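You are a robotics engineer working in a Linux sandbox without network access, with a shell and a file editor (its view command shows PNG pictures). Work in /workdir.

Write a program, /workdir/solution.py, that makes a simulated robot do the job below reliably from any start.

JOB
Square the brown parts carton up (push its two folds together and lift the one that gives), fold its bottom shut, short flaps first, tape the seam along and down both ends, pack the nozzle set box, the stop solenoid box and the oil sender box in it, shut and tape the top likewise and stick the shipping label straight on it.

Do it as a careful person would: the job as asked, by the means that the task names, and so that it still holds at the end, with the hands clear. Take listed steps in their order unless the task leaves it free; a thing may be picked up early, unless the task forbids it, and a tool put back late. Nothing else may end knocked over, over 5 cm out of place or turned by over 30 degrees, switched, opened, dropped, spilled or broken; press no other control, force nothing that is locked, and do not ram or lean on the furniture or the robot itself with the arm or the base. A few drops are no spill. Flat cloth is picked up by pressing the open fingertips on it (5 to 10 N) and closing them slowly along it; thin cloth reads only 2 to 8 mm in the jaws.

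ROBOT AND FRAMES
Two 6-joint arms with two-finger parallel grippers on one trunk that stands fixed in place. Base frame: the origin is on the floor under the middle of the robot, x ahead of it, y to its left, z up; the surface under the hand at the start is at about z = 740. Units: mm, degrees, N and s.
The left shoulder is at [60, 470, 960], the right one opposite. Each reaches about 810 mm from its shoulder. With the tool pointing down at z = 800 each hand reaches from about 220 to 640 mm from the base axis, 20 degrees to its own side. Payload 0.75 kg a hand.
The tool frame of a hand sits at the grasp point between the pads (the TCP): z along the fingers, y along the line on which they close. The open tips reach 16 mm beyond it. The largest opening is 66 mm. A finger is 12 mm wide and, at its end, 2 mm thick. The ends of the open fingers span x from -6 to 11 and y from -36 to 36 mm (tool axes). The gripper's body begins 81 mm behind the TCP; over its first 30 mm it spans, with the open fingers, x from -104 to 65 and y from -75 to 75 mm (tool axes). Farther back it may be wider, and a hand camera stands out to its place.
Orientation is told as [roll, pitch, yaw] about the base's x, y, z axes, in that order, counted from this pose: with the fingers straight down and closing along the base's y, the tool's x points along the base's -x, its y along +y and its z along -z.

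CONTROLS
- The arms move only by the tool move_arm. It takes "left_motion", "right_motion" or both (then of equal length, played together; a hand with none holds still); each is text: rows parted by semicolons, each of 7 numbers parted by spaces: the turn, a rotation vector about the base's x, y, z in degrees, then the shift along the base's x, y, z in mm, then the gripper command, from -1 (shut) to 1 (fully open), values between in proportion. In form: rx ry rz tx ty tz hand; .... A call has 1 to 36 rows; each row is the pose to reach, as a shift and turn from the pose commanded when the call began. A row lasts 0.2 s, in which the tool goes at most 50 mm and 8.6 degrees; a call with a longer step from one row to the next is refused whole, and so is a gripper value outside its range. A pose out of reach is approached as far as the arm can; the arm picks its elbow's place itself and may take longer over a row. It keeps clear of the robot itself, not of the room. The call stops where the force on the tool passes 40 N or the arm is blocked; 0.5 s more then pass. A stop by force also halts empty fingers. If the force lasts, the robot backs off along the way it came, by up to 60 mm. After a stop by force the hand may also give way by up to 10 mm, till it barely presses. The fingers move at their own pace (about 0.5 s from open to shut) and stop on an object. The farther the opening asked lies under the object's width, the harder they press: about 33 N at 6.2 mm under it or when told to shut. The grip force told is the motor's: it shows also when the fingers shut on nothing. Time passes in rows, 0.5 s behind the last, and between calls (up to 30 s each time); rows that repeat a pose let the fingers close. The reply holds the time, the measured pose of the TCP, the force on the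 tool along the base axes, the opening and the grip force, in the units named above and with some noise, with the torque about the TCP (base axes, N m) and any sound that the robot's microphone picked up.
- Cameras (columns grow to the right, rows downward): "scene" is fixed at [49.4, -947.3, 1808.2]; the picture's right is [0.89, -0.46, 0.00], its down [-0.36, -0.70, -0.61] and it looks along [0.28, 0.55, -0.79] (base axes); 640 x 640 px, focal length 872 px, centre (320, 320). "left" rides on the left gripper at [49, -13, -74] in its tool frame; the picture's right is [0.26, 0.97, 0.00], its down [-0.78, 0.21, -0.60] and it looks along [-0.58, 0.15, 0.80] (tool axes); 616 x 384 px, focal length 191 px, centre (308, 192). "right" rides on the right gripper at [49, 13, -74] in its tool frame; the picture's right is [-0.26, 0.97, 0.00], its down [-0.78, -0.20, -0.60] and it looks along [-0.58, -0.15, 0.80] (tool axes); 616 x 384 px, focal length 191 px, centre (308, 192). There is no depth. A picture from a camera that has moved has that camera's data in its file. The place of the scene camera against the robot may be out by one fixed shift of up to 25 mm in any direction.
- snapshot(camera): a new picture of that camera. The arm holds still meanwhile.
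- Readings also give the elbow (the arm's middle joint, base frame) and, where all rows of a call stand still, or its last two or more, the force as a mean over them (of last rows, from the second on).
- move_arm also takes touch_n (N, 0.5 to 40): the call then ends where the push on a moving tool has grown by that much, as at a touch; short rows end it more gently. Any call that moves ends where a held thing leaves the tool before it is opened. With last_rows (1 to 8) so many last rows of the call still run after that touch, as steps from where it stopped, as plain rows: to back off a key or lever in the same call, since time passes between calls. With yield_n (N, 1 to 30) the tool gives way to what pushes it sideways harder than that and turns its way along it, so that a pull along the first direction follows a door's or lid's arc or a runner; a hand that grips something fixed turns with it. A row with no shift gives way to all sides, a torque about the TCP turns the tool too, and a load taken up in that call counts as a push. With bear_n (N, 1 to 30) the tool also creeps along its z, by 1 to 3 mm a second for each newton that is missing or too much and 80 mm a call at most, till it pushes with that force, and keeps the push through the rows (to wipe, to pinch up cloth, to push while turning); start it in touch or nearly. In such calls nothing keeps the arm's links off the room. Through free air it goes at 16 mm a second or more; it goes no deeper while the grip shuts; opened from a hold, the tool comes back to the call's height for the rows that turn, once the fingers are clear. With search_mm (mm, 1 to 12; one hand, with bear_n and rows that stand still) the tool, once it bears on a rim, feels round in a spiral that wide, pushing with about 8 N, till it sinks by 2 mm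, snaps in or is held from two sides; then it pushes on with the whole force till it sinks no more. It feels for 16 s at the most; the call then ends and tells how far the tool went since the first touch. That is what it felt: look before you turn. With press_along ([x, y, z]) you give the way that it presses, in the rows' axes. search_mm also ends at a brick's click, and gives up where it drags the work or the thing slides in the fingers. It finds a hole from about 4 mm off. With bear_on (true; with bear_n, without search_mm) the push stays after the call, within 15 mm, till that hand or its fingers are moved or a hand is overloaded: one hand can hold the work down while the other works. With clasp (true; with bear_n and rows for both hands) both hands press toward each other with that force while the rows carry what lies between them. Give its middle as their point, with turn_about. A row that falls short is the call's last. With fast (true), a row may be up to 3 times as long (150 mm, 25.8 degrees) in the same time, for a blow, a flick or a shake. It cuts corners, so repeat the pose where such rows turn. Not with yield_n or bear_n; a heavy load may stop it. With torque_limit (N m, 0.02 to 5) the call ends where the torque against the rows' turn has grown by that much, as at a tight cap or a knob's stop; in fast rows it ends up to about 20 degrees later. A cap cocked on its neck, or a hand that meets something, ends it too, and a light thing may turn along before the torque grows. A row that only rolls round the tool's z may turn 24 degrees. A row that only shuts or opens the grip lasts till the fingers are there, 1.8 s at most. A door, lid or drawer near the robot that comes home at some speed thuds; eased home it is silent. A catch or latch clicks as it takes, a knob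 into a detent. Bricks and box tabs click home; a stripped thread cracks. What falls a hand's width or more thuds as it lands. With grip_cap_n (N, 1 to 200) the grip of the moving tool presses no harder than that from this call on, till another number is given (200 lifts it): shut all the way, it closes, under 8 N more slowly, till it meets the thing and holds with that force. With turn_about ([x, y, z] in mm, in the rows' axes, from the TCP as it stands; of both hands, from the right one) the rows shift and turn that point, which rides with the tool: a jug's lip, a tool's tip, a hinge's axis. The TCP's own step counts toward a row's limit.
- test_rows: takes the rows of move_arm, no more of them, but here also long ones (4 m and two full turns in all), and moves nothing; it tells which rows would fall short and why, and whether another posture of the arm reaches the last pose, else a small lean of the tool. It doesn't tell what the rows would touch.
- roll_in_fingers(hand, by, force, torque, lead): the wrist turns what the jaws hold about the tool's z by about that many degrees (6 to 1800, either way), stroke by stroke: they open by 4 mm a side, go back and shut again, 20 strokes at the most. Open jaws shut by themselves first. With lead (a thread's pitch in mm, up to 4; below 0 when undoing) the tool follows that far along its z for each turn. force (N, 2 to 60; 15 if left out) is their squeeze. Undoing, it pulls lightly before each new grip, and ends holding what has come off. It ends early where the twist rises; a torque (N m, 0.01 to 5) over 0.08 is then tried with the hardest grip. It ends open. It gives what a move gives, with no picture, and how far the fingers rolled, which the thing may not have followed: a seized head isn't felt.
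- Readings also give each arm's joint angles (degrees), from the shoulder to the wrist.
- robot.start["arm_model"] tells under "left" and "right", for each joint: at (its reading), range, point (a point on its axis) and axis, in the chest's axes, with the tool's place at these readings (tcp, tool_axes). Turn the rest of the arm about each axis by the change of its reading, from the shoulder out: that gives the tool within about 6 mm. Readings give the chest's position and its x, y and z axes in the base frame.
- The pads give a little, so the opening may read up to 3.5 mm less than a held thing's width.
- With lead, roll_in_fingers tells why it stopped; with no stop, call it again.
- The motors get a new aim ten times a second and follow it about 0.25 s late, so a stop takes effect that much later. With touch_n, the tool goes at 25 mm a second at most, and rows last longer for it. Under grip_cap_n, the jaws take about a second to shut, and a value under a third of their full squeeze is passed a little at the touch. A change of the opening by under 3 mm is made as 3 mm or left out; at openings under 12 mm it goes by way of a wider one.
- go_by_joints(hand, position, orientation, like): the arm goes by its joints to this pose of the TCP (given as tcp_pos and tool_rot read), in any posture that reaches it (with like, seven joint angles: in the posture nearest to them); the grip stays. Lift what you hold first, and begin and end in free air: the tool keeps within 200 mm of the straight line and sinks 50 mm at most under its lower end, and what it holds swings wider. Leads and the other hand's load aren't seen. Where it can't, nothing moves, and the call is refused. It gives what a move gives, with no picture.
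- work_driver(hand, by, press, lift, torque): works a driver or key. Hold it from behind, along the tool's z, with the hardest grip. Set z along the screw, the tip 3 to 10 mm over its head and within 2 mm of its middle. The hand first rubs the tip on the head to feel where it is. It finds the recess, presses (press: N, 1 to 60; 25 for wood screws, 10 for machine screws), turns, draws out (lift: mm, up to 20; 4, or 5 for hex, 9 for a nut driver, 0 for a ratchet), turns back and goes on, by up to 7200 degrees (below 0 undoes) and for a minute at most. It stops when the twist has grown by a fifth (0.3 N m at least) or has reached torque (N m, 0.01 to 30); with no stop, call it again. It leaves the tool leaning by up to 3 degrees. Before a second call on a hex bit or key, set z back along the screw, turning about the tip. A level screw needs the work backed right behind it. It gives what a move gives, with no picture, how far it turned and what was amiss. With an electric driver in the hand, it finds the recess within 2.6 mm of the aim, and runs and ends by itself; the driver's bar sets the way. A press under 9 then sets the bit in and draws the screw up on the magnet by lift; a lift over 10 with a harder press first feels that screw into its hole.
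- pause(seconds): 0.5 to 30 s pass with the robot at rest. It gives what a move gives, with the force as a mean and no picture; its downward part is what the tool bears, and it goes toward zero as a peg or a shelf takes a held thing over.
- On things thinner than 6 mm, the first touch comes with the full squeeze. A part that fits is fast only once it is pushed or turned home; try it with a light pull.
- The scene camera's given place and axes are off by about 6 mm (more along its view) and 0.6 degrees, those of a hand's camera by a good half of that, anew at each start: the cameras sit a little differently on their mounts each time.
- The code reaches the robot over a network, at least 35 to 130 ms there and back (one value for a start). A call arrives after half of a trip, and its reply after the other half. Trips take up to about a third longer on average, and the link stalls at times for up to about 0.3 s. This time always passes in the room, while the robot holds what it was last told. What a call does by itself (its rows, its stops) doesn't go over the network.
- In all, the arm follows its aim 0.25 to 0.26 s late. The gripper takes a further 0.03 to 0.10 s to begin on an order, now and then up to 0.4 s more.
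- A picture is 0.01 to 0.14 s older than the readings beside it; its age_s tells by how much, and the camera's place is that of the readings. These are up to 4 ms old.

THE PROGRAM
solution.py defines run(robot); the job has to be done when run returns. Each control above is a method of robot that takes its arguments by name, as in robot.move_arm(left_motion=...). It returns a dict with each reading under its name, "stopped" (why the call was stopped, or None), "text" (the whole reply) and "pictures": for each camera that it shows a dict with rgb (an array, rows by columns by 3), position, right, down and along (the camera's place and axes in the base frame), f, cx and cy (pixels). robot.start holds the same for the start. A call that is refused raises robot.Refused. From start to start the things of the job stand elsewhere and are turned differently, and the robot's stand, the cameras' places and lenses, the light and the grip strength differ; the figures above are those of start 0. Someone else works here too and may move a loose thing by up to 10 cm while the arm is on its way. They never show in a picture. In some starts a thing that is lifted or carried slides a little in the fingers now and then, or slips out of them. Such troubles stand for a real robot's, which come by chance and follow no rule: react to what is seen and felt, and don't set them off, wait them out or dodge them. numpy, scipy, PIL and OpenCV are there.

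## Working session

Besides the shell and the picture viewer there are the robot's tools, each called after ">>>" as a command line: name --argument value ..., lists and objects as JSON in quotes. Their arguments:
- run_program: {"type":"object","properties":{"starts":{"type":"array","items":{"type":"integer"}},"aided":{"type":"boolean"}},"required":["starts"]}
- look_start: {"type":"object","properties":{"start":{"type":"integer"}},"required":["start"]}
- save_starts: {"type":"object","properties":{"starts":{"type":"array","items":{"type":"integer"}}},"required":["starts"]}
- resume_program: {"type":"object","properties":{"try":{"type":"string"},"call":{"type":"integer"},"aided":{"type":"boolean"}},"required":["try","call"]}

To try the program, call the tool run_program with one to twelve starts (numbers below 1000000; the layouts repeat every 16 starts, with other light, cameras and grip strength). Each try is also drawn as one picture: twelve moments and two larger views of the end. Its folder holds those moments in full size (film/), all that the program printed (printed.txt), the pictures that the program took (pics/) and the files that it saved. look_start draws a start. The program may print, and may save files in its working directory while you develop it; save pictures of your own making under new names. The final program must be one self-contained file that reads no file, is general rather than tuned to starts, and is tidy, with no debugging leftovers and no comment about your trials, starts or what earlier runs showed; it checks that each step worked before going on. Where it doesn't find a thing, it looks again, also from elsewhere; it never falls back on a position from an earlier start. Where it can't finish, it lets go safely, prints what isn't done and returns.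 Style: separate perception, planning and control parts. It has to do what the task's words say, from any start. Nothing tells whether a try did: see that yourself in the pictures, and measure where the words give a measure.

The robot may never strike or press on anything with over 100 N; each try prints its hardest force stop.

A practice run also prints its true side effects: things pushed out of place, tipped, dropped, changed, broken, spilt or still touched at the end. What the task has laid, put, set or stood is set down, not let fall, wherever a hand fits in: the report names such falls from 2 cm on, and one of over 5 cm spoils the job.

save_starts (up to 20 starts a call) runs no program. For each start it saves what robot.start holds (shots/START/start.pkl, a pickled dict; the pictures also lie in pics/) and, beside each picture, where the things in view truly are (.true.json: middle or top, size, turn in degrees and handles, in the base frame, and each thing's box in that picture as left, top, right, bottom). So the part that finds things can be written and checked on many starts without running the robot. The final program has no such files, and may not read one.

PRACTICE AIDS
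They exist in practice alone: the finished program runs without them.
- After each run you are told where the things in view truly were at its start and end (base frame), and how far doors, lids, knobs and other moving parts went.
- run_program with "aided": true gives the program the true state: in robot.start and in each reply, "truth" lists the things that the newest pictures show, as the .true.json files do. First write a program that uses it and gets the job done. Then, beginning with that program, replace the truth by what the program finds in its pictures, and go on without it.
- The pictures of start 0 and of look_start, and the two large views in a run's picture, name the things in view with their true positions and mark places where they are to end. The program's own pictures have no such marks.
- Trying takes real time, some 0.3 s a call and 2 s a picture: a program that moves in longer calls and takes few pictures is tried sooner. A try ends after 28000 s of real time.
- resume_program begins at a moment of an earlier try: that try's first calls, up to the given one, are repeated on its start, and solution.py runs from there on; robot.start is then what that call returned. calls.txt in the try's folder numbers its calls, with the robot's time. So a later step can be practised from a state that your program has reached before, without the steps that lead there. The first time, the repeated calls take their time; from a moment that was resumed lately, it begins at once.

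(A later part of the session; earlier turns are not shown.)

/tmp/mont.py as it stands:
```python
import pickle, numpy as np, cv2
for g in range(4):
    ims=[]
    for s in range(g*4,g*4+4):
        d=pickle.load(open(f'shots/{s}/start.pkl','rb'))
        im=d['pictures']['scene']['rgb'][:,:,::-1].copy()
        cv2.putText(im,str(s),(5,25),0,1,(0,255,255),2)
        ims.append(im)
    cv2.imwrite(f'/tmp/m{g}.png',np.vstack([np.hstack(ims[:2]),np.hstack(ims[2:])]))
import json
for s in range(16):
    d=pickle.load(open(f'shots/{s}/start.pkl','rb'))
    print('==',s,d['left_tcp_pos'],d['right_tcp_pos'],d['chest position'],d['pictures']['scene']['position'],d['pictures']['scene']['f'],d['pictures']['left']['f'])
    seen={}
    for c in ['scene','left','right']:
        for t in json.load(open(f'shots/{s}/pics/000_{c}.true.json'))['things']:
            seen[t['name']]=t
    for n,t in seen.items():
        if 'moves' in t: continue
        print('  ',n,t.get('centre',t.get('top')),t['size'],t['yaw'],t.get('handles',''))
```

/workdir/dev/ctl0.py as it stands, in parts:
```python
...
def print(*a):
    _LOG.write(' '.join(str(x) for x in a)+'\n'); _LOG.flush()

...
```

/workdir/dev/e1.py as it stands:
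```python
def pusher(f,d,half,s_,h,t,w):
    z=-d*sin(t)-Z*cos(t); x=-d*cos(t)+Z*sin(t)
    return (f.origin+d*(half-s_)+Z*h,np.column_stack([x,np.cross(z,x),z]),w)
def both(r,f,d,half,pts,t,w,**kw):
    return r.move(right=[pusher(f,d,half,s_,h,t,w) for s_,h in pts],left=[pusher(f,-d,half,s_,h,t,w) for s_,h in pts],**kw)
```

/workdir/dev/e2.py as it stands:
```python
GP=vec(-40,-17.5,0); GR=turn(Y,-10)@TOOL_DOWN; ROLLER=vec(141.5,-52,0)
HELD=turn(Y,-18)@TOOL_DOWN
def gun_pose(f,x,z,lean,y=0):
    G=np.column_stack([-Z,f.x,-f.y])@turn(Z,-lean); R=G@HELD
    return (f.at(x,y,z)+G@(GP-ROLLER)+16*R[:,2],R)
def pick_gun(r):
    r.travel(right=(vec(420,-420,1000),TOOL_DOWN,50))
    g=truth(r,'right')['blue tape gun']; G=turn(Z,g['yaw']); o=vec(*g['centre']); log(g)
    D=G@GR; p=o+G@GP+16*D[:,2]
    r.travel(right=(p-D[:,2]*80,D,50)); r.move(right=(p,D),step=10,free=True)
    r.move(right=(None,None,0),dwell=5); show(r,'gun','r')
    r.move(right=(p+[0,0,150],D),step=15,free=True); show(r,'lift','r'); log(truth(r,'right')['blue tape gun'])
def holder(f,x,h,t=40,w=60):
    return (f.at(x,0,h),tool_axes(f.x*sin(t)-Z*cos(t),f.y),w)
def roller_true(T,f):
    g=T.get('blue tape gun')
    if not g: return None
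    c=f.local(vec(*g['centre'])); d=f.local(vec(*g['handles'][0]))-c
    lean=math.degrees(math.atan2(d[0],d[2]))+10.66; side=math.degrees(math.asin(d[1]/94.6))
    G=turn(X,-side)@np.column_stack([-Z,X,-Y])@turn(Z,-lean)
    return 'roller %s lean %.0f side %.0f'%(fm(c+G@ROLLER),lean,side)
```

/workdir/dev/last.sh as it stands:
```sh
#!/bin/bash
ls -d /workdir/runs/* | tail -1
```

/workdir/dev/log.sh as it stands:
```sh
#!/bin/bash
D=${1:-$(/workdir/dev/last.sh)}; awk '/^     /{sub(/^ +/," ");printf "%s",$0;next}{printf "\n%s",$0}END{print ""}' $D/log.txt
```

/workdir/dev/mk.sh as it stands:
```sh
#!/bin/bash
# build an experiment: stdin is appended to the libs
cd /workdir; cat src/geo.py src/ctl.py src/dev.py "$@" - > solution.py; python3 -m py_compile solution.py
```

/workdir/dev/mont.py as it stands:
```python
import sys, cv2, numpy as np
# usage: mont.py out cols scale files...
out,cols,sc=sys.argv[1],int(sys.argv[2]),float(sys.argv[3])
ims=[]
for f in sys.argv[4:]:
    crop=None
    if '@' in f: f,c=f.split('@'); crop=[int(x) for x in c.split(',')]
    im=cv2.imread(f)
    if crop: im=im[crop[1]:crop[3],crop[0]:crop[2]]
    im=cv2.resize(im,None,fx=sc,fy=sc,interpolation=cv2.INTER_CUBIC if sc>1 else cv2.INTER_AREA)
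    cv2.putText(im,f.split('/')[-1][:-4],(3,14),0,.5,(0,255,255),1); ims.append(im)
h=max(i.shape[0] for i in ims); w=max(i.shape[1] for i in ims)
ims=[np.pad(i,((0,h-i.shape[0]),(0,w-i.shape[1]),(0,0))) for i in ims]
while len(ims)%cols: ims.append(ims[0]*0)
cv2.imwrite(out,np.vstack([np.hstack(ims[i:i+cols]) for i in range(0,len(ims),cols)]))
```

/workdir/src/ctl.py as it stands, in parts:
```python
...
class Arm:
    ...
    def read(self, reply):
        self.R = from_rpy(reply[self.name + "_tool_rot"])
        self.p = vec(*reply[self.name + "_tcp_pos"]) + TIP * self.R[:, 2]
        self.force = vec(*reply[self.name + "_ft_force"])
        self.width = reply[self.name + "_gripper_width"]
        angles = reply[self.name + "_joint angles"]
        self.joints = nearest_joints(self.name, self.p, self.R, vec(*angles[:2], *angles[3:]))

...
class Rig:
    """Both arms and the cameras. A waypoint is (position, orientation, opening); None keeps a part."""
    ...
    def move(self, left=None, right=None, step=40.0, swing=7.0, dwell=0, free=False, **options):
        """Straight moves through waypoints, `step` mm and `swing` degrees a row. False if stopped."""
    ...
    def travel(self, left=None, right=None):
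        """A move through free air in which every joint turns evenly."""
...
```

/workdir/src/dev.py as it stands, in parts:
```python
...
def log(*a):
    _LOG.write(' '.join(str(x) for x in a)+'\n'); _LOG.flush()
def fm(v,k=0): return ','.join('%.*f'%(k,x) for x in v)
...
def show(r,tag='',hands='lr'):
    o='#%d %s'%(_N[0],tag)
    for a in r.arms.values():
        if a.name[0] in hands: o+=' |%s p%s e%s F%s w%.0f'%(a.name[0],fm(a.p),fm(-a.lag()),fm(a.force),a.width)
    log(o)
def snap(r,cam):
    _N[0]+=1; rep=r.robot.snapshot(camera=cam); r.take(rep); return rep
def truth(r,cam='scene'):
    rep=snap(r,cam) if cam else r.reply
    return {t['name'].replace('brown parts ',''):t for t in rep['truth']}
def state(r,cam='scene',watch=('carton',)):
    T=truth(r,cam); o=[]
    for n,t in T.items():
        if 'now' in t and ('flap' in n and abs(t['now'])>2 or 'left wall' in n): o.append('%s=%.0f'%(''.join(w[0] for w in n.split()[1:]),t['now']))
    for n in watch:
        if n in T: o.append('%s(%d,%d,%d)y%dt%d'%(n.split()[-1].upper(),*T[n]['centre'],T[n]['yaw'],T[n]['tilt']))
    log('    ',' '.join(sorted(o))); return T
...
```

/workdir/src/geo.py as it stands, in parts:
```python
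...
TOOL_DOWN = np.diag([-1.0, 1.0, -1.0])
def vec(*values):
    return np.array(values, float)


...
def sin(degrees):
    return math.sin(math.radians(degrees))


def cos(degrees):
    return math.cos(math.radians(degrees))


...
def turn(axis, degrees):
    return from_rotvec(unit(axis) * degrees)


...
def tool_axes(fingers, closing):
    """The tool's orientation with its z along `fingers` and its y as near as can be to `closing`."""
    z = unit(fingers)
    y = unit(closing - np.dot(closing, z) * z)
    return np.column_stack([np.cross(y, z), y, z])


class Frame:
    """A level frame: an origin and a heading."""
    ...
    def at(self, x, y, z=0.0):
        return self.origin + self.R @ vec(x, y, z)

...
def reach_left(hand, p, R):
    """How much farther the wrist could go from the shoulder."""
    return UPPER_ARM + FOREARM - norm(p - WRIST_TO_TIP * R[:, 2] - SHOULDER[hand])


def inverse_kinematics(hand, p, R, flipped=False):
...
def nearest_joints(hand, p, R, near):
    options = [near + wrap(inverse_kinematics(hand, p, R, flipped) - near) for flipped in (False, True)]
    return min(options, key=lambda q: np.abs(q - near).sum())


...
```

```bash
cd /workdir; ls runs/044_start2 runs/044_start2/pics | head -30; for d in 042 043 044; do echo == $d; sed -n '/^HELD=turn(Y,-38)/,$p' runs/${d}_start2/solution.py 2>/dev/null; done; dev/log.sh runs/044_start2
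```

```text
runs/044_start2:
calls.txt
film
film.png
log.txt
pics
printed.txt
solution.py

runs/044_start2/pics:
213_left.json
213_left.png
217_scene.json
217_scene.png
219_scene.json
219_scene.png
221_scene.json
221_scene.png
223_scene.json
223_scene.png
225_scene.json
225_scene.png
227_scene.json
227_scene.png
229_scene.json
229_scene.png
231_scene.json
231_scene.png
233_scene.json
233_scene.png
== 042
HELD=turn(Y,-38)@TOOL_DOWN
def run(robot):
    r=Rig(robot); w=Frame((358,-57,915),-12); r.right.opening=0
    r.left.command=(r.left.command[0]-[0,0,12],r.left.command[1])
    r.move(left=holder(w,-30,-14),step=6)
    G=lambda x,z,l=0:gun_pose(w,x-10,z+8,l)
    r.move(right=[G(145,40),G(90,40)],free=True)
    for pts in ([(90,8)],[(90,0)],[(70,0)],[(50,0)],[(30,-8)],[(10,-8)],[(10,25)],[(10,70)]):
        ok=r.move(right=[G(*p) for p in pts],step=5); show(r,pts[-1],'r'); T=state(r); log(roller_true(T,w))
== 043
HELD=turn(Y,-38)@TOOL_DOWN
def run(robot):
    r=Rig(robot); w=Frame((358,-57,915),-12); r.right.opening=0
    r.left.command=(r.left.command[0]-[0,0,12],r.left.command[1])
    r.move(left=holder(w,-30,-14),step=6); log(r.reply['right_finger_force'])
    G=lambda x,z,l=22:gun_pose(w,x-10,z+8,l)
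    r.move(right=[G(135,-65)],free=True)
    for pts in ([(115,-65)],[(105,-65)],[(95,-65)],[(85,-65)],[(75,-65)],[(65,-65)],[(65,-45)],[(65,-25)],[(140,-25)]):
        ok=r.move(right=[G(*p) for p in pts],step=5); show(r,pts[-1],'r'); T=state(r); log(roller_true(T,w),r.reply.get('right_finger_force'))
    r.move(right=gun_pose(w,130,40,0)); state(r)
== 044
HELD=turn(Y,-38)@TOOL_DOWN
def run(robot):
    r=Rig(robot); w=Frame((358,-57,915),-12); r.right.opening=0
    r.left.command=(r.left.command[0]-[0,0,12],r.left.command[1])
    r.move(left=holder(w,-30,-18),step=6)
    G=lambda x,z,l=15:gun_pose(w,x-10,z+8,l)
    r.move(right=[G(128,-25)],free=True)
    for pts,st in (([(105,-25)],5),([(90,-25)],5),([(70,-25)],5),([(70,-10)],5),([(70,-30)],5),([(130,-30)],20),([(90,-30)],20),([(130,-30)],20),([(90,-30)],40),([(130,-30)],20)):
        ok=r.move(right=[G(*p) for p in pts],step=st); show(r,pts[-1],'r'); T=truth(r); log('     ',roller_true(T,w))
    r.move(right=gun_pose(w,120,40,0),step=10); state(r)

#3 (105, -25) |r p536,-86,1051 e7,-5,-4 F14,4,-2 w22 roller 114,-5,-36 lean 10 side -0
  SND#5 ['heard: rip']
#5 (90, -25) |r p523,-84,1054 e8,-7,-1 F14,3,-2 w22 roller 114,-5,-38 lean 6 side -0
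  SND#7 ['heard: rip']
#7 (70, -25) |r p505,-82,1054 e10,-9,-1 F15,3,-2 w24 roller 114,-8,-43 lean 0 side -0
  SND#9 ['heard: rip']
#9 (70, -10) |r p504,-81,1072 e8,-8,2 F5,-1,-8 w24 roller 115,-4,-26 lean -0 side -1
  SND#11 ['heard: rip']
#11 (70, -30) |r p503,-81,1051 e8,-7,1 F9,0,-1 w24 roller 114,-6,-47 lean -0 side -0
#13 (130, -30) |r p554,-88,1049 e0,-2,-1 F-11,-5,-7 w22 roller 129,-0,-40 lean 11 side -1
#15 (90, -30) |r p524,-85,1049 e9,-8,-1 F14,3,-2 w22 roller 115,-3,-47 lean 5 side -2
#17 (130, -30) |r p553,-88,1049 e-1,-2,-1 F-10,-4,-8 w22 roller 129,2,-42 lean 10 side -2
#19 (90, -30) |r p522,-85,1048 e7,-7,-2 F13,3,-1 w22 roller 113,-1,-49 lean 6 side -2
#21 (130, -30) |r p554,-86,1050 e-0,-1,-0 F-10,-5,-8 w22 roller 130,7,-43 lean 10 side -3 CARTON(374,10,861)y168t90 bbf=91 fbf=88 lbf=95 lw=88 rbf=95
```

```bash
cd /workdir; python3 dev/mont.py /tmp/m.png 3 1 runs/044_start2/pics/213_left.png@100,0,516,384 runs/044_start2/pics/221_scene.png@120,100,536,484 runs/044_start2/pics/233_scene.png@120,100,536,484; cat runs/044_start2/printed.txt | head; tail -3 runs/044_start2/calls.txt | cut -c1-200
```

```text
193 266.0 s snapshot
194 268.4 s move_arm
195 268.4 s snapshot
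```

View /tmp/m.png

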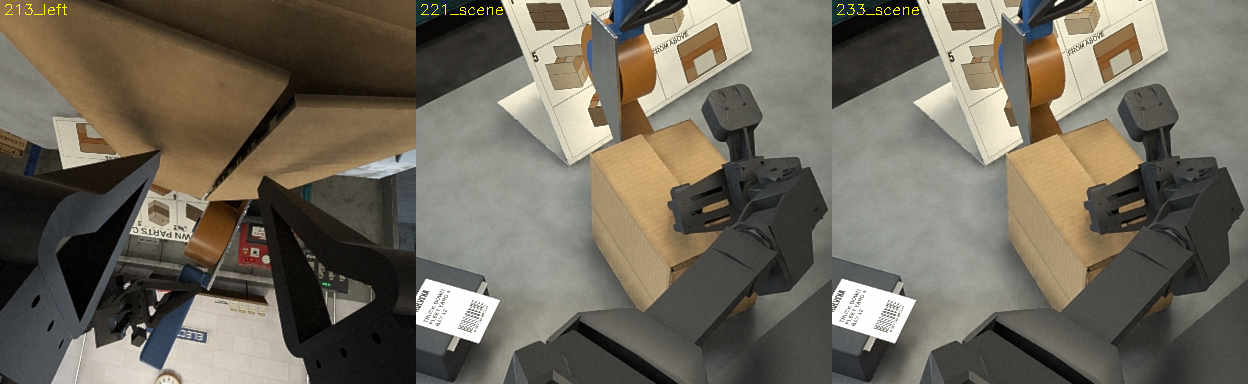

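```bash
cd /workdir; cat > dev/e4.py <<'E'
HELD=turn(Y,-38)@TOOL_DOWN
def straight_wrist(G,z):
    def off(v):
        q=inverse_kinematics('right',*G(v[0],z,v[1])); return [q[4]*cos(q[3]),q[4]*sin(q[3])]
    return least_squares(off,[0,-45]).x
def side_hold(f,x,y,h,t=30,w=40):
    return (f.at(x,y,h),tool_axes(-f.y*sin(t)-Z*cos(t),f.x),w)
E
cat > /tmp/a.py <<'E'
exec(open('src/geo.py').read()); exec(open('dev/e2.py').read()); exec(open('dev/e4.py').read())
np.set_printoptions(precision=0,suppress=True,linewidth=170)
for c,yaw in (((358,-57),-12),((358,-57),-5),((358,-90),0),((358,-90),-20)):
  for top in (915,851):
    w=Frame((*c,top),yaw); G=lambda x,z,l=15:gun_pose(w,x-10,z+8,l)
    s=straight_wrist(G,-5); print(c,yaw,top,s,inverse_kinematics('right',*G(s[0],-5,s[1]))[:3],round(reach_left('right',*G(128,-38,15))))
w=Frame((358,-57,915),-12); s=straight_wrist(G,-5); q=vec(0,0,0,50,50,100)
for a in [(98,-5,0),(20,-5,-25),(s[0]+15,-5,s[1]+12),(s[0]+3,-5,s[1]+2.4),(s[0]-3,-5,s[1]-2.4),(s[0]-15,-5,s[1]-12),(-100,-5,-70),(-100,-48,-75),(-100,-48,-45),(-100,-48,-25)]:
    q=nearest_joints('right',*G(*a),q); print(np.array(a),q)
for t in (0,30): print(inverse_kinematics('left',*side_hold(w,0,50,0,t)[:2]),reach_left('left',*side_hold(w,0,50,0,t)[:2]))
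E
python3 /tmp/a.py
```

```text
(358, -57) -12 915 [205. -51.] [ 47.   5. 108.] 32
(358, -57) -12 851 [122. -39.] [ 52.   4. 115.] 52
(358, -57) -5 915 [125. -50.] [ 54.  -2. 115.] 3
(358, -57) -5 851 [ 42. -38.] [ 59.  -2. 121.] 22
(358, -90) 0 915 [ 50. -49.] [ 60. -14. 128.] -5
(358, -90) 0 851 [-28. -37.] [ 65. -14. 134.] 14
(358, -90) -20 915 [254. -50.] [ 39.   3. 110.] 77
(358, -90) -20 851 [171. -39.] [ 44.   2. 116.] 99
[98 -5  0] [ 31.  18.  73.  43.  57. 119.]
[ 20  -5 -25] [ 57.  -5. 105.   6.  23. 143.]
[220.  -5. -39.] [39.  9. 94. 37. 20. 93.]
[208.  -5. -48.] [ 45.   5. 106.  36.   4.  88.]
[202.  -5. -53.] [ 48.   4. 111.  35.  -4.  86.]
[190.  -5. -63.] [ 55.   5. 119.  35. -20.  83.]
[-100   -5  -70] [108.  12. 116.  85. -64.  53.]
[-100  -48  -75] [110.  22. 118.  79. -69.  62.]
[-100  -48  -45] [ 95.   0. 119.  97. -41.  53.]
[-100  -48  -25] [ 78.  -7. 116. 135. -22.  23.]
[ 57.  51.  34.  -0.  95. -45.] 11.885665301166568
[ 48.  32.  74.  28.  59. -65.] 87.85159330081137
```

```bash
cd /workdir; cat > dev/e4.py <<'E'
HELD=turn(Y,-38)@TOOL_DOWN
def swung(w,x,z,l,d):
    return gun_pose(Frame(w.at(x,0,0),w.yaw+d),-10,z+8,l)
def straight_wrist(w,x,z):
    def off(v):
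        q=inverse_kinematics('right',*swung(w,x,z,*v)); return [q[4]*cos(q[3]),q[4]*sin(q[3])]
    return least_squares(off,[-45,0]).x
def side_hold(f,x,y,h,t=30,w=40):
    return (f.at(x,y,h),tool_axes(-f.y*sin(t)-Z*cos(t),f.x),w)
E
dev/mk.sh dev/e1.py dev/e2.py dev/e4.py <<'E'
def run(robot):
    r=Rig(robot); w=Frame((358,-57,915),-12); r.right.opening=0
    r.left.command=(r.left.command[0]-[0,0,12],r.left.command[1])
    r.move(left=holder(w,-30,-18),step=6)
    G=lambda x,z,l=15:gun_pose(w,x-10,z+8,l,5)
    def go(*pts,st=5):
        r.move(right=[G(*p) for p in pts],step=st,swing=4); show(r,pts[-1],'r'); T=state(r); log('     ',roller_true(T,w),fm(r.right.joints[3:]))
    r.move(right=[G(128,-25)],free=True)
    go((105,-25),(72,-25))
    go((72,-5),(85,8),(95,16,5))
    go((100,10,0),(98,-4,0))
    go((60,-4,0),(25,-4,0))
    r.move(left=holder(w,-45,70),step=15); state(r)
    r.move(left=[side_hold(w,20,70,70),side_hold(w,20,55,10)],free=True)
    r.move(left=side_hold(w,20,55,-18),step=6); show(r,'side','l'); state(r)
    l,d=straight_wrist(w,25,22); log(l,d)
    r.move(right=[swung(w,25,22,0,0),swung(w,25,22,l+15,d)],step=20,swing=5); log(fm(r.right.joints),r.reply['right_joint angles'])
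    r.move(right=[swung(w,25,22,l-15,d)],step=20,swing=4); log(fm(r.right.joints),r.reply['right_joint angles']);state(r)
    r.move(right=[swung(w,25,22,l-15,0)],step=20,swing=4); log(fm(r.right.joints),r.reply['right_joint angles']);state(r)
    go((30,15,-55),(30,-8,-55))
    go((-30,-8,-55))
    go((-98,-8,-55))
E
```

```text
(no output)
```

>>> resume_program --try "037_start2" --call 171 --aided true

```text
start 2: the program ran to its end; ended at 289 s after 26 calls; force stops 0; side effects: pk carton front bottom is still touched; pk gun is still touched; picture: runs/046_start2/film.png
truly, at the start (base frame, mm): brown parts carton middle [390.0, -63.0, 742.0], turned -94.0 degrees; nozzle set box middle [224.0, 260.0, 756.0], turned 66.0 degrees; brown parts carton inside top [346.0, -60.0, 813.0], turned -94.0 degrees; stop solenoid box middle [317.0, 104.0, 762.0], turned -113.0 degrees; oil sender box middle [335.0, 281.0, 760.0], turned -20.0 degrees; shipping label middle [449.0, 228.0, 815.0], turned -58.0 degrees; label feeder middle [477.0, 245.0, 777.0], turned -58.0 degrees; brown parts carton left bottom flap middle [310.0, -28.0, 748.0], turned to 0.0 degrees (shut 90.0, open 0.0); brown parts carton front bottom flap middle [304.0, -57.0, 742.0], turned to 0.0 degrees (shut 90.0, open 0.0); brown parts carton back bottom flap middle [294.0, -197.0, 751.0], turned to 0.0 degrees (shut 90.0, open 0.0); brown parts carton left wall middle [393.0, -33.0, 748.0], turned to 2.0 degrees (shut 90.0, open 0.0); brown parts carton back wall middle [381.0, -203.0, 751.0], turned to 178.0 degrees (shut 90.0, open 0.0); brown parts carton left top flap middle [475.0, -39.0, 748.0], turned to 0.0 degrees (shut 90.0, open 0.0); brown parts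 carton front top flap middle [477.0, -70.0, 742.0], turned to 0.0 degrees (shut 90.0, open 0.0); brown parts carton back top flap middle [467.0, -209.0, 751.0], turned to 0.0 degrees (shut 90.0, open 0.0)
truly, at the end (base frame, mm): brown parts carton middle [297.0, 21.0, 861.0], turned 175.0 degrees; nozzle set box middle [224.0, 260.0, 756.0], turned 66.0 degrees; brown parts carton inside top [290.0, -51.0, 905.0], turned 175.0 degrees; stop solenoid box middle [315.0, 127.0, 762.0], turned -112.0 degrees; oil sender box middle [335.0, 281.0, 760.0], turned -20.0 degrees; shipping label middle [449.0, 228.0, 815.0], turned -58.0 degrees; brown parts carton left bottom flap middle [353.0, -55.0, 905.0], turned to 94.6 degrees (shut 90.0, open 0.0); blue tape gun middle [177.0, -26.0, 1052.0], turned -12.0 degrees; brown parts carton left wall middle [388.0, -60.0, 861.0], turned to 87.2 degrees (shut 90.0, open 0.0); brown parts carton front bottom flap middle [293.0, -15.0, 911.0], turned to 90.5 degrees (shut 90.0, open 0.0); brown parts carton back bottom flap middle [280.0, -87.0, 921.0], turned to 74.0 degrees (shut 90.0, open 0.0); brown parts carton left top flap middle [388.0, -60.0, 778.0], turned to -0.0 degrees (shut 90.0, open 0.0); brown parts carton right bottom flap middle [221.0, -46.0, 904.0], turned to 95.3 degrees (shut 90.0, open 0.0); brown parts carton back wall middle [277.0, -122.0, 861.0], turned to 92.8 degrees (shut 90.0, open 0.0); brown parts carton front top flap middle [297.0, 26.0, 775.0], turned to -9.3 degrees (shut 90.0, open 0.0); brown parts carton right wall middle [185.0, -41.0, 861.0], turned to 87.2 degrees (shut 90.0, open 0.0)
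truly, parts that move: brown parts carton left bottom flap turns from 90 (shut) to 0 (open) degrees: 0 at the start, 0 to 94.9 on the way, 94.6 at the end; brown parts carton front bottom flap turns from 90 (shut) to 0 (open) degrees: 0 at the start, 0 to 90.5 on the way, 90.5 at the end; brown parts carton back bottom flap turns from 90 (shut) to 0 (open) degrees: 0 at the start, 0 to 90.6 on the way, 74 at the end; brown parts carton left wall turns from 90 (shut) to 0 (open) degrees: 2 at the start, 2 to 88.4 on the way, 87.2 at the end; brown parts carton back wall turns from 90 (shut) to 0 (open) degrees: 178 at the start, 91.6 to 178 on the way, 92.8 at the end; brown parts carton left top flap turns from 90 (shut) to 0 (open) degrees: 0 at the start, 0 to 0 on the way, -0 at the end; brown parts carton front top flap turns from 90 (shut) to 0 (open) degrees: 0 at the start, -9.3 to 1.4 on the way, -9.3 at the end; brown parts carton back top flap turns from 90 (shut) to 0 (open) degrees: 0 at the start, 0 to 0 on the way, 0 at the end
```

```bash
cd /workdir; dev/log.sh
```

```text
  SND#3 ['heard: rip, rip']
#3 (72, -25) |r p508,-77,1054 e10,-8,-1 F15,2,-2 w24 CARTON(374,11,861)y168t90 bbf=91 fbf=87 lbf=95 lw=88 rbf=95 roller 114,-2,-43 lean 1 side -0 50,65,122
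  SND#5 ['heard: rip']
#5 (95, 16, 5) |r p494,-70,1105 e1,-2,-2 F11,5,0 w22 CARTON(374,11,861)y168t90 bbf=91 fbf=87 lbf=95 lw=88 rbf=95 roller 106,8,6 lean -2 side -2 43,65,125
#7 (98, -4, 0) |r p484,-68,1094 e3,-2,3 F11,3,-1 w22 CARTON(374,11,861)y168t90 bbf=91 fbf=87 lbf=95 lw=88 rbf=95 roller 115,9,-7 lean -8 side -3 42,57,119
#9 (25, -4, 0) |r p428,-60,1090 e18,-10,-1 F16,3,-2 w27 CARTON(374,11,861)y168t90 bbf=91 fbf=87 lbf=95 lw=88 rbf=95 roller 115,2,-6 lean -24 side -1 39,48,119 CARTON(298,31,861)y175t90 bbf=53 fbf=50 lbf=95 lw=87 rbf=95
#14 side |l p391,-12,926 e2,-5,29 F-7,9,26 w40 CARTON(297,22,861)y175t90 bbf=53 fbf=90 ftf=-8 lbf=95 lw=87 rbf=95
-53.385284419295004 18.47731106618925
54,-12,113,39,25,90 [53.6, -12.0, 0.0, 113.1, 39.7, 24.6, 90.2]
  STOP#17 None ["right hand out of reach, approached as far as the arm can: row 5 (row 5: the arm can't take that pose from this posture; short by 12.0 mm and 4.0 degrees)"]
64,-16,127,56,2,65 [63.7, -16.0, 0.0, 127.3, 58.3, 2.2, 62.5] CARTON(297,21,861)y175t90 bbf=50 fbf=90 ftf=-8 lbf=95 lw=87 rbf=95
87,-1,124,72,-47,54 [87.2, -0.5, 0.0, 124.1, 72.1, -46.5, 53.8] CARTON(297,21,861)y175t90 bbf=50 fbf=90 ftf=-8 lbf=95 lw=87 rbf=95
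#21 (30, -8, -55) |r p265,-24,1054 e2,-5,12 F2,1,-1 w22 CARTON(297,21,861)y175t90 bbf=52 fbf=90 ftf=-9 lbf=95 lw=87 rbf=95 roller 41,-20,17 lean -59 side 5 81,-32,51
#23 (-30, -8, -55) |r p203,-10,1056 e-1,-4,14 F1,-4,-3 w22 CARTON(297,21,861)y175t90 bbf=73 fbf=90 ftf=-9 lbf=95 lw=87 rbf=95 roller -11,-2,28 lean -63 side -1 87,-42,49
  SND#25 ['heard: snap']
#25 (-98, -8, -55) |r p136,4,1056 e-2,-4,14 F2,-6,-2 w22 CARTON(297,21,861)y175t90 bbf=74 fbf=90 ftf=-9 lbf=95 lw=87 rbf=95 roller -82,-9,25 lean -62 side 1 93,-52,48
```

```bash
cd /workdir; dev/mk.sh dev/e1.py dev/e2.py dev/e4.py <<'E'
def run(robot):
    r=Rig(robot); w=Frame((358,-57,915),-12); r.right.opening=0
    r.left.command=(r.left.command[0]-[0,0,12],r.left.command[1])
    r.move(left=holder(w,-30,-18),step=6)
    G=lambda x,z,l=15:gun_pose(w,x-10,z+8,l,0)
    def go(*pts,st=5,**k):
        r.move(right=[G(*p) for p in pts],step=st,swing=4,**k); show(r,pts[-1],'r'); T=truth(r); log('     ',roller_true(T,w),[round(T['carton %s bottom flap'%n]['now']) for n in ('front','back') if 'carton %s bottom flap'%n in T],T.get('carton',{}).get('centre'))
    r.move(right=[G(128,-25)],free=True)
    go((105,-25),(72,-25))
    go((72,-5),(85,12),(90,30,5))
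    go((82,30,0),(82,5,0))
    go((60,0,0))
    go((25,0,0))
    r.move(left=holder(w,-45,70),step=15); state(r)
    r.move(left=[side_hold(w,20,70,70),side_hold(w,20,55,10)],free=True)
    r.move(left=side_hold(w,20,55,-18),step=6); show(r,'side','l'); state(r)
    l,d=straight_wrist(w,25,28); log(l,d)
    r.move(right=[swung(w,25,28,0,0),swung(w,25,28,l+15,d)],step=20,swing=5,free=True); log(fm(r.right.joints),r.reply['right_joint angles'])
    r.move(right=[swung(w,25,28,l+2.5,d),swung(w,25,28,l-2.5,d),swung(w,25,28,l-12,d)],step=40,swing=6,free=True); log(fm(r.right.joints),r.reply['right_joint angles'])
    r.move(right=[swung(w,25,28,l-12,0)],step=20,swing=4,free=True); log(fm(r.right.joints),r.reply['right_joint angles'])
    go((25,20,-55),free=True)
E
```

```text
(no output)
```

>>> resume_program --try "037_start2" --call 171 --aided true

```text
start 2: the program ran to its end; ended at 282 s after 22 calls; force stops 0; side effects: pk carton front bottom is still touched; pk gun is still touched; picture: runs/047_start2/film.png
truly, at the start (base frame, mm): brown parts carton middle [390.0, -63.0, 742.0], turned -94.0 degrees; nozzle set box middle [224.0, 260.0, 756.0], turned 66.0 degrees; brown parts carton inside top [346.0, -60.0, 813.0], turned -94.0 degrees; stop solenoid box middle [317.0, 104.0, 762.0], turned -113.0 degrees; oil sender box middle [335.0, 281.0, 760.0], turned -20.0 degrees; shipping label middle [449.0, 228.0, 815.0], turned -58.0 degrees; label feeder middle [477.0, 245.0, 777.0], turned -58.0 degrees; brown parts carton left bottom flap middle [310.0, -28.0, 748.0], turned to 0.0 degrees (shut 90.0, open 0.0); brown parts carton front bottom flap middle [304.0, -57.0, 742.0], turned to 0.0 degrees (shut 90.0,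 open 0.0); brown parts carton back bottom flap middle [294.0, -197.0, 751.0], turned to 0.0 degrees (shut 90.0, open 0.0); brown parts carton left wall middle [393.0, -33.0, 748.0], turned to 2.0 degrees (shut 90.0, open 0.0); brown parts carton back wall middle [381.0, -203.0, 751.0], turned to 178.0 degrees (shut 90.0, open 0.0); brown parts carton left top flap middle [475.0, -39.0, 748.0], turned to 0.0 degrees (shut 90.0, open 0.0); brown parts carton front top flap middle [477.0, -70.0, 742.0], turned to 0.0 degrees (shut 90.0, open 0.0); brown parts carton back top flap middle [467.0, -209.0, 751.0], turned to 0.0 degrees (shut 90.0, open 0.0)
truly, at the end (base frame, mm): brown parts carton middle [371.0, -1.0, 860.0], turned 167.0 degrees; nozzle set box middle [224.0, 260.0, 756.0], turned 66.0 degrees; brown parts carton inside top [356.0, -71.0, 905.0], turned 167.0 degrees; stop solenoid box middle [315.0, 127.0, 762.0], turned -112.0 degrees; oil sender box middle [335.0, 281.0, 760.0], turned -20.0 degrees; shipping label middle [449.0, 228.0, 815.0], turned -58.0 degrees; brown parts carton front bottom flap middle [364.0, -36.0, 911.0], turned to 90.1 degrees (shut 90.0, open 0.0); blue tape gun middle [291.0, -53.0, 1064.0], turned -22.0 degrees; brown parts carton left bottom flap middle [419.0, -84.0, 904.0], turned to 94.9 degrees (shut 90.0, open 0.0); brown parts carton back bottom flap middle [344.0, -105.0, 911.0], turned to 90.6 degrees (shut 90.0, open 0.0); brown parts carton right bottom flap middle [289.0, -57.0, 904.0], turned to 95.6 degrees (shut 90.0, open 0.0); brown parts carton left wall middle [453.0, -93.0, 861.0], turned to 88.4 degrees (shut 90.0, open 0.0); brown parts carton right wall middle [254.0, -49.0, 861.0], turned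 to 88.4 degrees (shut 90.0, open 0.0); brown parts carton front top flap middle [373.0, 6.0, 774.0], turned to -12.9 degrees (shut 90.0, open 0.0); brown parts carton back wall middle [336.0, -141.0, 861.0], turned to 91.6 degrees (shut 90.0, open 0.0); brown parts carton right top flap middle [254.0, -49.0, 778.0], turned to -0.0 degrees (shut 90.0, open 0.0)
truly, parts that move: brown parts carton left bottom flap turns from 90 (shut) to 0 (open) degrees: 0 at the start, 0 to 94.9 on the way, 94.9 at the end; brown parts carton front bottom flap turns from 90 (shut) to 0 (open) degrees: 0 at the start, 0 to 90.2 on the way, 90.1 at the end; brown parts carton back bottom flap turns from 90 (shut) to 0 (open) degrees: 0 at the start, 0 to 90.7 on the way, 90.6 at the end; brown parts carton left wall turns from 90 (shut) to 0 (open) degrees: 2 at the start, 2 to 88.4 on the way, 88.4 at the end; brown parts carton back wall turns from 90 (shut) to 0 (open) degrees: 178 at the start, 91.6 to 178 on the way, 91.6 at the end; brown parts carton left top flap turns from 90 (shut) to 0 (open) degrees: 0 at the start, 0 to 0 on the way, -0 at the end; brown parts carton front top flap turns from 90 (shut) to 0 (open) degrees: 0 at the start, -12.9 to 1.8 on the way, -12.9 at the end; brown parts carton back top flap turns from 90 (shut) to 0 (open) degrees: 0 at the start, 0 to 0 on the way, 0 at the end
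```

```bash
cd /workdir; dev/log.sh; tail -1 $(dev/last.sh)/calls.txt
```

```text
  SND#3 ['heard: rip']
#3 (72, -25) |r p508,-82,1054 e11,-9,-1 F15,3,-1 w24 roller 112,-5,-43 lean 2 side -1 [87, 91] [374.0, 11.0, 861.0]
  SND#5 ['heard: rip']
#5 (90, 30, 5) |r p487,-70,1118 e-0,1,-3 F10,6,0 w22 roller 92,3,19 lean 0 side -1 [88, 91] [374.0, 11.0, 861.0]
  SND#7 ['heard: rip']
#7 (82, 5, 0) |r p461,-65,1111 e-4,2,11 F7,4,3 w22 roller 80,8,10 lean -4 side -3 [90, 91] [374.0, 11.0, 861.0]
  SND#9 ['heard: rip']
#9 (60, 0, 0) |r p442,-61,1111 e-2,1,17 F7,4,5 w22 roller 61,9,11 lean -4 side -3 [90, 91] [374.0, 11.0, 861.0]
  SND#11 ['heard: rip']
#11 (25, 0, 0) |r p407,-56,1111 e-2,-1,16 F5,3,5 w22 roller 28,7,11 lean -5 side -3 [90, 91] [374.0, 10.0, 861.0] CARTON(375,15,861)y167t90 bbf=91 fbf=90 lbf=95 lw=88 rbf=97
#16 side |l p390,-14,926 e1,-6,29 F-5,5,27 w40 CARTON(372,2,861)y167t90 bbf=91 fbf=90 ftf=-9 lbf=95 lw=88 rbf=97
-54.36387874228053 18.973613989522836
54,-13,113,39,25,91 [53.7, -12.7, 0.0, 113.0, 38.9, 25.3, 90.4]
73,-17,138,31,-20,81 [72.7, -16.5, 0.0, 138.1, 30.8, -19.9, 81.6]
86,-1,122,77,-43,50 [85.9, -0.5, 0.0, 122.0, 76.7, -43.3, 50.5]
#21 (25, 20, -55) |r p257,-23,1068 e-0,-0,-0 F-1,0,-8 w22 roller 26,-26,31 lean -58 side 8 [90, 91] [371.0, -1.0, 860.0]
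193 281.6 s snapshot
```

```bash
cd /workdir; dev/mk.sh dev/e1.py dev/e2.py dev/e4.py <<'E'
def run(robot):
    r=Rig(robot); w=Frame((353,-70,915),-13); r.right.opening=0; r.left.opening=40
    r.move(left=(r.left.p+[0,0,-6],None),step=6); show(r,'side','l')
    snap(r,'left'); snap(r,'right')
    wg=Frame(w.at(0,0,0),w.yaw)
    G=lambda x,z,l=15,y=24:gun_pose(wg,x-11,z-3,l,y)
    def go(*pts,st=5,**k):
        r.move(right=[G(*p) for p in pts],step=st,swing=4,**k); show(r,pts[-1],'r'); T=truth(r); log('     ',roller_true(T,w),[round(T['carton %s bottom flap'%n]['now']) for n in ('front','back') if 'carton %s bottom flap'%n in T],T.get('carton',{}).get('centre'))
    go((35,25,-55),free=True)
    go((35,-3,-55))
    go((-30,-3,-55))
    go((-92,-3,-55)); snap(r,'left')
    go((-108,5,-60),(-120,-5,-70))
    go((-104,-12,-75))
    go((-104,-30,-75))
    go((-104,-50,-75)); snap(r,'left')
    go((-108,-50,-55))
    go((-108,-50,-35))
    go((-104,-50,-20))
    go((-160,-40,-20))
E
```

```text
(no output)
```

>>> resume_program --try "047_start2" --call 193 --aided true

```text
start 2: the program ran to its end; ended at 313 s after 29 calls; force stops 0; side effects: pk carton front bottom is still touched; pk gun is still touched; pk gun does not stay where it was left; picture: runs/048_start2/film.png
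truly, at the start (base frame, mm): brown parts carton middle [390.0, -63.0, 742.0], turned -94.0 degrees; nozzle set box middle [224.0, 260.0, 756.0], turned 66.0 degrees; brown parts carton inside top [346.0, -60.0, 813.0], turned -94.0 degrees; stop solenoid box middle [317.0, 104.0, 762.0], turned -113.0 degrees; oil sender box middle [335.0, 281.0, 760.0], turned -20.0 degrees; shipping label middle [449.0, 228.0, 815.0], turned -58.0 degrees; label feeder middle [477.0, 245.0, 777.0], turned -58.0 degrees; brown parts carton left bottom flap middle [310.0, -28.0, 748.0], turned to 0.0 degrees (shut 90.0, open 0.0); brown parts carton front bottom flap middle [304.0, -57.0, 742.0], turned to 0.0 degrees (shut 90.0, open 0.0); brown parts carton back bottom flap middle [294.0, -197.0, 751.0], turned to 0.0 degrees (shut 90.0, open 0.0); brown parts carton left wall middle [393.0, -33.0, 748.0], turned to 2.0 degrees (shut 90.0, open 0.0); brown parts carton back wall middle [381.0, -203.0, 751.0], turned to 178.0 degrees (shut 90.0, open 0.0); brown parts carton left top flap middle [475.0, -39.0, 748.0], turned to 0.0 degrees (shut 90.0, open 0.0); brown parts carton front top flap middle [477.0, -70.0, 742.0], turned to 0.0 degrees (shut 90.0, open 0.0); brown parts carton back top flap middle [467.0, -209.0, 751.0], turned to 0.0 degrees (shut 90.0, open 0.0)
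truly, at the end (base frame, mm): brown parts carton middle [377.0, -9.0, 857.0], turned 170.0 degrees; nozzle set box middle [224.0, 260.0, 756.0], turned 66.0 degrees; brown parts carton inside top [364.0, -78.0, 904.0], turned 170.0 degrees; stop solenoid box middle [315.0, 127.0, 762.0], turned -112.0 degrees; oil sender box middle [335.0, 281.0, 760.0], turned -20.0 degrees; shipping label middle [449.0, 228.0, 815.0], turned -58.0 degrees; brown parts carton front bottom flap middle [371.0, -43.0, 909.0], turned to 90.0 degrees (shut 90.0, open 0.0); blue tape gun middle [207.0, -26.0, 1049.0], turned -37.0 degrees; brown parts carton left bottom flap middle [428.0, -89.0, 903.0], turned to 94.8 degrees (shut 90.0, open 0.0); brown parts carton back bottom flap middle [355.0, -113.0, 911.0], turned to 90.5 degrees (shut 90.0, open 0.0); brown parts carton right bottom flap middle [297.0, -67.0, 903.0], turned to 95.5 degrees (shut 90.0, open 0.0); brown parts carton right wall middle [262.0, -62.0, 859.0], turned to 88.5 degrees (shut 90.0, open 0.0); brown parts carton front top flap middle [379.0, 2.0, 773.0], turned to -23.5 degrees (shut 90.0, open 0.0); brown parts carton back wall middle [348.0, -150.0, 861.0], turned to 91.5 degrees (shut 90.0, open 0.0); brown parts carton right top flap middle [258.0, -63.0, 777.0], turned to -5.8 degrees (shut 90.0, open 0.0); label feeder middle [477.0, 245.0, 777.0], turned -58.0 degrees
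truly, parts that move: brown parts carton left bottom flap turns from 90 (shut) to 0 (open) degrees: 0 at the start, 0 to 94.9 on the way, 94.8 at the end; brown parts carton front bottom flap turns from 90 (shut) to 0 (open) degrees: 0 at the start, 0 to 90.2 on the way, 90 at the end; brown parts carton back bottom flap turns from 90 (shut) to 0 (open) degrees: 0 at the start, 0 to 90.7 on the way, 90.5 at the end; brown parts carton left wall turns from 90 (shut) to 0 (open) degrees: 2 at the start, 2 to 88.5 on the way, 88.5 at the end; brown parts carton back wall turns from 90 (shut) to 0 (open) degrees: 178 at the start, 91.5 to 178 on the way, 91.5 at the end; brown parts carton left top flap turns from 90 (shut) to 0 (open) degrees: 0 at the start, 0 to 0 on the way, -0 at the end; brown parts carton front top flap turns from 90 (shut) to 0 (open) degrees: 0 at the start, -24.6 to 1.8 on the way, -23.5 at the end; brown parts carton back top flap turns from 90 (shut) to 0 (open) degrees: 0 at the start, 0 to 0 on the way, 0 at the end
```

```bash
cd /workdir; dev/log.sh; D=$(dev/last.sh); tail -1 $D/calls.txt; ls $D/pics/*.png
```

```text
#1 side |l p389,-18,925 e-1,-2,5 F-8,5,32 w39
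#4 (35, 25, -55) |r p263,-12,1076 e-0,-0,-0 F-5,-8,-7 w22 roller 25,-15,35 lean -56 side 12 [90, 90] [371.0, -4.0, 859.0]
#6 (35, -3, -55) |r p274,-14,1040 e7,-2,4 F-0,-1,-0 w22 roller 43,-19,10 lean -60 side 14 [90, 90] [370.0, -7.0, 858.0]
#8 (-30, -3, -55) |r p207,0,1040 e4,-2,4 F1,-5,-3 w22 roller -24,-20,12 lean -60 side 14 [90, 90] [370.0, -9.0, 857.0]
  SND#10 ['heard: snap']
#10 (-92, -3, -55) |r p148,15,1040 e5,-1,4 F2,-5,-4 w22 roller -84,-20,12 lean -60 side 14 [90, 90] [370.0, -9.0, 857.0]
#13 (-120, -5, -70) |r p93,27,1000 e5,-2,2 F2,-5,-3 w22 roller -118,-10,6 lean -73 side 13 [90, 90] [370.0, -9.0, 857.0]
#15 (-104, -12, -75) |r p98,26,984 e2,-1,6 F-2,3,-1 w22 roller -105,-4,4 lean -79 side 11 [90, 90] [370.0, -9.0, 857.0]
  SND#17 ['heard: rip']
#17 (-104, -30, -75) |r p95,27,972 e-1,1,12 F-4,5,4 w22 roller -105,-0,4 lean -82 side 11 [90, 90] [370.0, -9.0, 857.0]
#19 (-104, -50, -75) |r p93,29,953 e-3,3,14 F-5,4,6 w22 roller -103,5,3 lean -88 side 10 [90, 90] [371.0, -10.0, 857.0]
#22 (-108, -50, -55) |r p116,25,1010 e-12,5,21 F-10,8,6 w23 roller -99,0,6 lean -70 side 9 [90, 90] [372.0, -10.0, 857.0]
#24 (-108, -50, -35) |r p165,16,1061 e-12,7,38 F-10,5,11 w23 roller -94,-6,4 lean -48 side 10 [90, 90] [376.0, -10.0, 857.0]
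#26 (-104, -50, -20) |r p218,3,1083 e-6,5,48 F-5,6,14 w22 roller -104,-31,-1 lean -26 side 16 [90, 90] [377.0, -9.0, 857.0]
#28 (-160, -40, -20) |r p177,9,1064 e8,-1,19 F2,-3,3 w24 roller -102,-25,-4 lean -40 side 14 [90, 90] [377.0, -9.0, 857.0]
222 313.3 s snapshot
/workdir/runs/048_start2/pics/238_scene.png
/workdir/runs/048_start2/pics/240_left.png
/workdir/runs/048_start2/pics/241_right.png
/workdir/runs/048_start2/pics/243_scene.png
/workdir/runs/048_start2/pics/245_scene.png
/workdir/runs/048_start2/pics/247_scene.png
/workdir/runs/048_start2/pics/249_scene.png
/workdir/runs/048_start2/pics/250_left.png
/workdir/runs/048_start2/pics/252_scene.png
/workdir/runs/048_start2/pics/254_scene.png
/workdir/runs/048_start2/pics/256_scene.png
/workdir/runs/048_start2/pics/258_scene.png
/workdir/runs/048_start2/pics/259_left.png
/workdir/runs/048_start2/pics/261_scene.png
/workdir/runs/048_start2/pics/263_scene.png
/workdir/runs/048_start2/pics/265_scene.png
/workdir/runs/048_start2/pics/267_scene.png
```

```bash
cd /workdir; D=runs/048_start2/pics; python3 dev/mont.py /tmp/m.png 3 0.85 $D/240_left.png@50,0,616,384 $D/241_right.png@50,0,616,384 $D/250_left.png@50,0,616,384 $D/243_scene.png@74,150,640,534 $D/249_scene.png@74,150,640,534 $D/267_scene.png@74,150,640,534
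```

```text
(no output)
```

View /tmp/m.png

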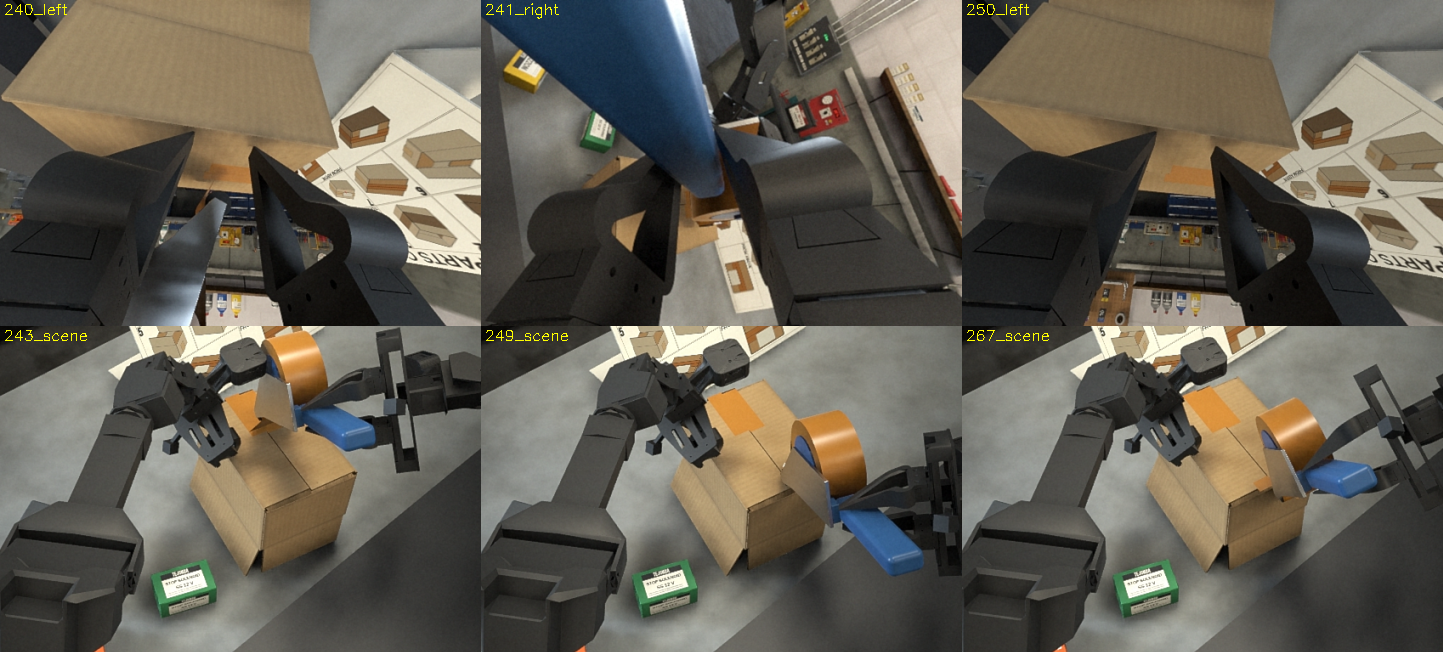

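```bash
cd /workdir; cat >> dev/e4.py <<'E'
def gun_true(T):
    g=T.get('blue tape gun'); c=vec(*g['centre']); d=vec(*g['handles'][0])-c
    return c,d
def gun_in_tool(r,cam='scene'):
    T=truth(r,cam)
    if 'blue tape gun' not in T: T=truth(r,'right')
    c,d=gun_true(T); a=r.right
    dt=a.R.T@d; ct=a.R.T@(c-a.p)
    return 'c_tool %s pitch %.1f pry %.1f'%(fm(ct),math.degrees(math.atan2(-dt[2],dt[0])),math.degrees(math.asin(dt[1]/94.6)))
E
dev/mk.sh dev/e1.py dev/e2.py dev/e4.py <<'E'
def run(robot):
    r=Rig(robot); w=Frame((345,-150,1000),0); r.right.opening=0
    def rep(tag): log(tag,fm(r.right.joints),gun_in_tool(r))
    rep('start'); snap(r,'right')
    r.move(right=swung(w,60,0,0,0),free=True); rep('lean0')
    r.move(left=(r.left.p+[0,0,80],None),step=10); r.travel(left=(vec(380,400,1050),TOOL_DOWN,60))
    w=Frame((345,-90,945),0)
    l,d=straight_wrist(w,30,0); log(l,d)
    r.move(right=[swung(w,30,0,l+15,d)],step=20,swing=5,free=True); rep('before')
    r.move(right=[swung(w,30,0,l+2.5,d),swung(w,30,0,l-2.5,d),swung(w,30,0,l-12,d)],step=40,swing=6,free=True); rep('after')
    robot.pause(seconds=20); rep('wait'); snap(r,'right')
    r.move(right=swung(w,-60,0,-55,0),step=20,swing=5,free=True); rep('-55')
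    robot.pause(seconds=20); rep('wait')
    r.move(right=swung(w,-115,-60,-75,0),step=20,swing=5,free=True); rep('-75')
    robot.pause(seconds=20); rep('wait'); snap(r,'right')
E
```

```text
(no output)
```

>>> resume_program --try "037_start2" --call 171 --aided true

```text
start 2: the program ran to its end; ended at 327 s after 22 calls; force stops 0; side effects: pk gun is still touched; picture: runs/049_start2/film.png
truly, at the start (base frame, mm): brown parts carton middle [390.0, -63.0, 742.0], turned -94.0 degrees; nozzle set box middle [224.0, 260.0, 756.0], turned 66.0 degrees; brown parts carton inside top [346.0, -60.0, 813.0], turned -94.0 degrees; stop solenoid box middle [317.0, 104.0, 762.0], turned -113.0 degrees; oil sender box middle [335.0, 281.0, 760.0], turned -20.0 degrees; shipping label middle [449.0, 228.0, 815.0], turned -58.0 degrees; label feeder middle [477.0, 245.0, 777.0], turned -58.0 degrees; brown parts carton left bottom flap middle [310.0, -28.0, 748.0], turned to 0.0 degrees (shut 90.0, open 0.0); brown parts carton front bottom flap middle [304.0, -57.0, 742.0], turned to 0.0 degrees (shut 90.0, open 0.0); brown parts carton back bottom flap middle [294.0, -197.0, 751.0], turned to 0.0 degrees (shut 90.0, open 0.0); brown parts carton left wall middle [393.0, -33.0, 748.0], turned to 2.0 degrees (shut 90.0, open 0.0); brown parts carton back wall middle [381.0, -203.0, 751.0], turned to 178.0 degrees (shut 90.0, open 0.0); brown parts carton left top flap middle [475.0, -39.0, 748.0], turned to 0.0 degrees (shut 90.0, open 0.0); brown parts carton front top flap middle [477.0, -70.0, 742.0], turned to 0.0 degrees (shut 90.0, open 0.0); brown parts carton back top flap middle [467.0, -209.0, 751.0], turned to 0.0 degrees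 (shut 90.0, open 0.0)
truly, at the end (base frame, mm): brown parts carton middle [361.0, 60.0, 869.0], turned 167.0 degrees; nozzle set box middle [224.0, 260.0, 756.0], turned 66.0 degrees; brown parts carton inside top [340.0, -9.0, 914.0], turned 167.0 degrees; stop solenoid box middle [315.0, 127.0, 762.0], turned -112.0 degrees; oil sender box middle [335.0, 281.0, 760.0], turned -20.0 degrees; shipping label middle [449.0, 228.0, 815.0], turned -58.0 degrees; blue tape gun middle [97.0, -87.0, 991.0], turned 1.0 degrees; brown parts carton right wall middle [242.0, 14.0, 861.0], turned to 87.2 degrees (shut 90.0, open 0.0); brown parts carton right bottom flap middle [273.0, 5.0, 907.0], turned to 95.3 degrees (shut 90.0, open 0.0); brown parts carton back bottom flap middle [321.0, -51.0, 943.0], turned to 47.3 degrees (shut 90.0, open 0.0); brown parts carton back wall middle [321.0, -78.0, 869.0], turned to 92.8 degrees (shut 90.0, open 0.0); brown parts carton right top flap middle [249.0, 12.0, 778.0], turned to -0.0 degrees (shut 90.0, open 0.0); label feeder middle [477.0, 245.0, 777.0], turned -58.0 degrees; brown parts carton front bottom flap middle [349.0, 36.0, 944.0], turned to 47.5 degrees (shut 90.0, open 0.0); brown parts carton back top flap middle [328.0, -81.0, 783.0], turned to -0.5 degrees (shut 90.0, open 0.0); brown parts carton left bottom flap middle [402.0, -22.0, 918.0], turned to 94.8 degrees (shut 90.0, open 0.0)
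truly, parts that move: brown parts carton left bottom flap turns from 90 (shut) to 0 (open) degrees: 0 at the start, 0 to 94.9 on the way, 94.8 at the end; brown parts carton front bottom flap turns from 90 (shut) to 0 (open) degrees: 0 at the start, 0 to 80 on the way, 47.5 at the end; brown parts carton back bottom flap turns from 90 (shut) to 0 (open) degrees: 0 at the start, 0 to 81.7 on the way, 47.3 at the end; brown parts carton left wall turns from 90 (shut) to 0 (open) degrees: 2 at the start, 2 to 88.4 on the way, 87.2 at the end; brown parts carton back wall turns from 90 (shut) to 0 (open) degrees: 178 at the start, 91.6 to 178 on the way, 92.8 at the end; brown parts carton left top flap turns from 90 (shut) to 0 (open) degrees: 0 at the start, 0 to 0 on the way, -0 at the end; brown parts carton front top flap turns from 90 (shut) to 0 (open) degrees: 0 at the start, 0 to 1.6 on the way, 1.6 at the end; brown parts carton back top flap turns from 90 (shut) to 0 (open) degrees: 0 at the start, -0.5 to 0.1 on the way, -0.5 at the end
```

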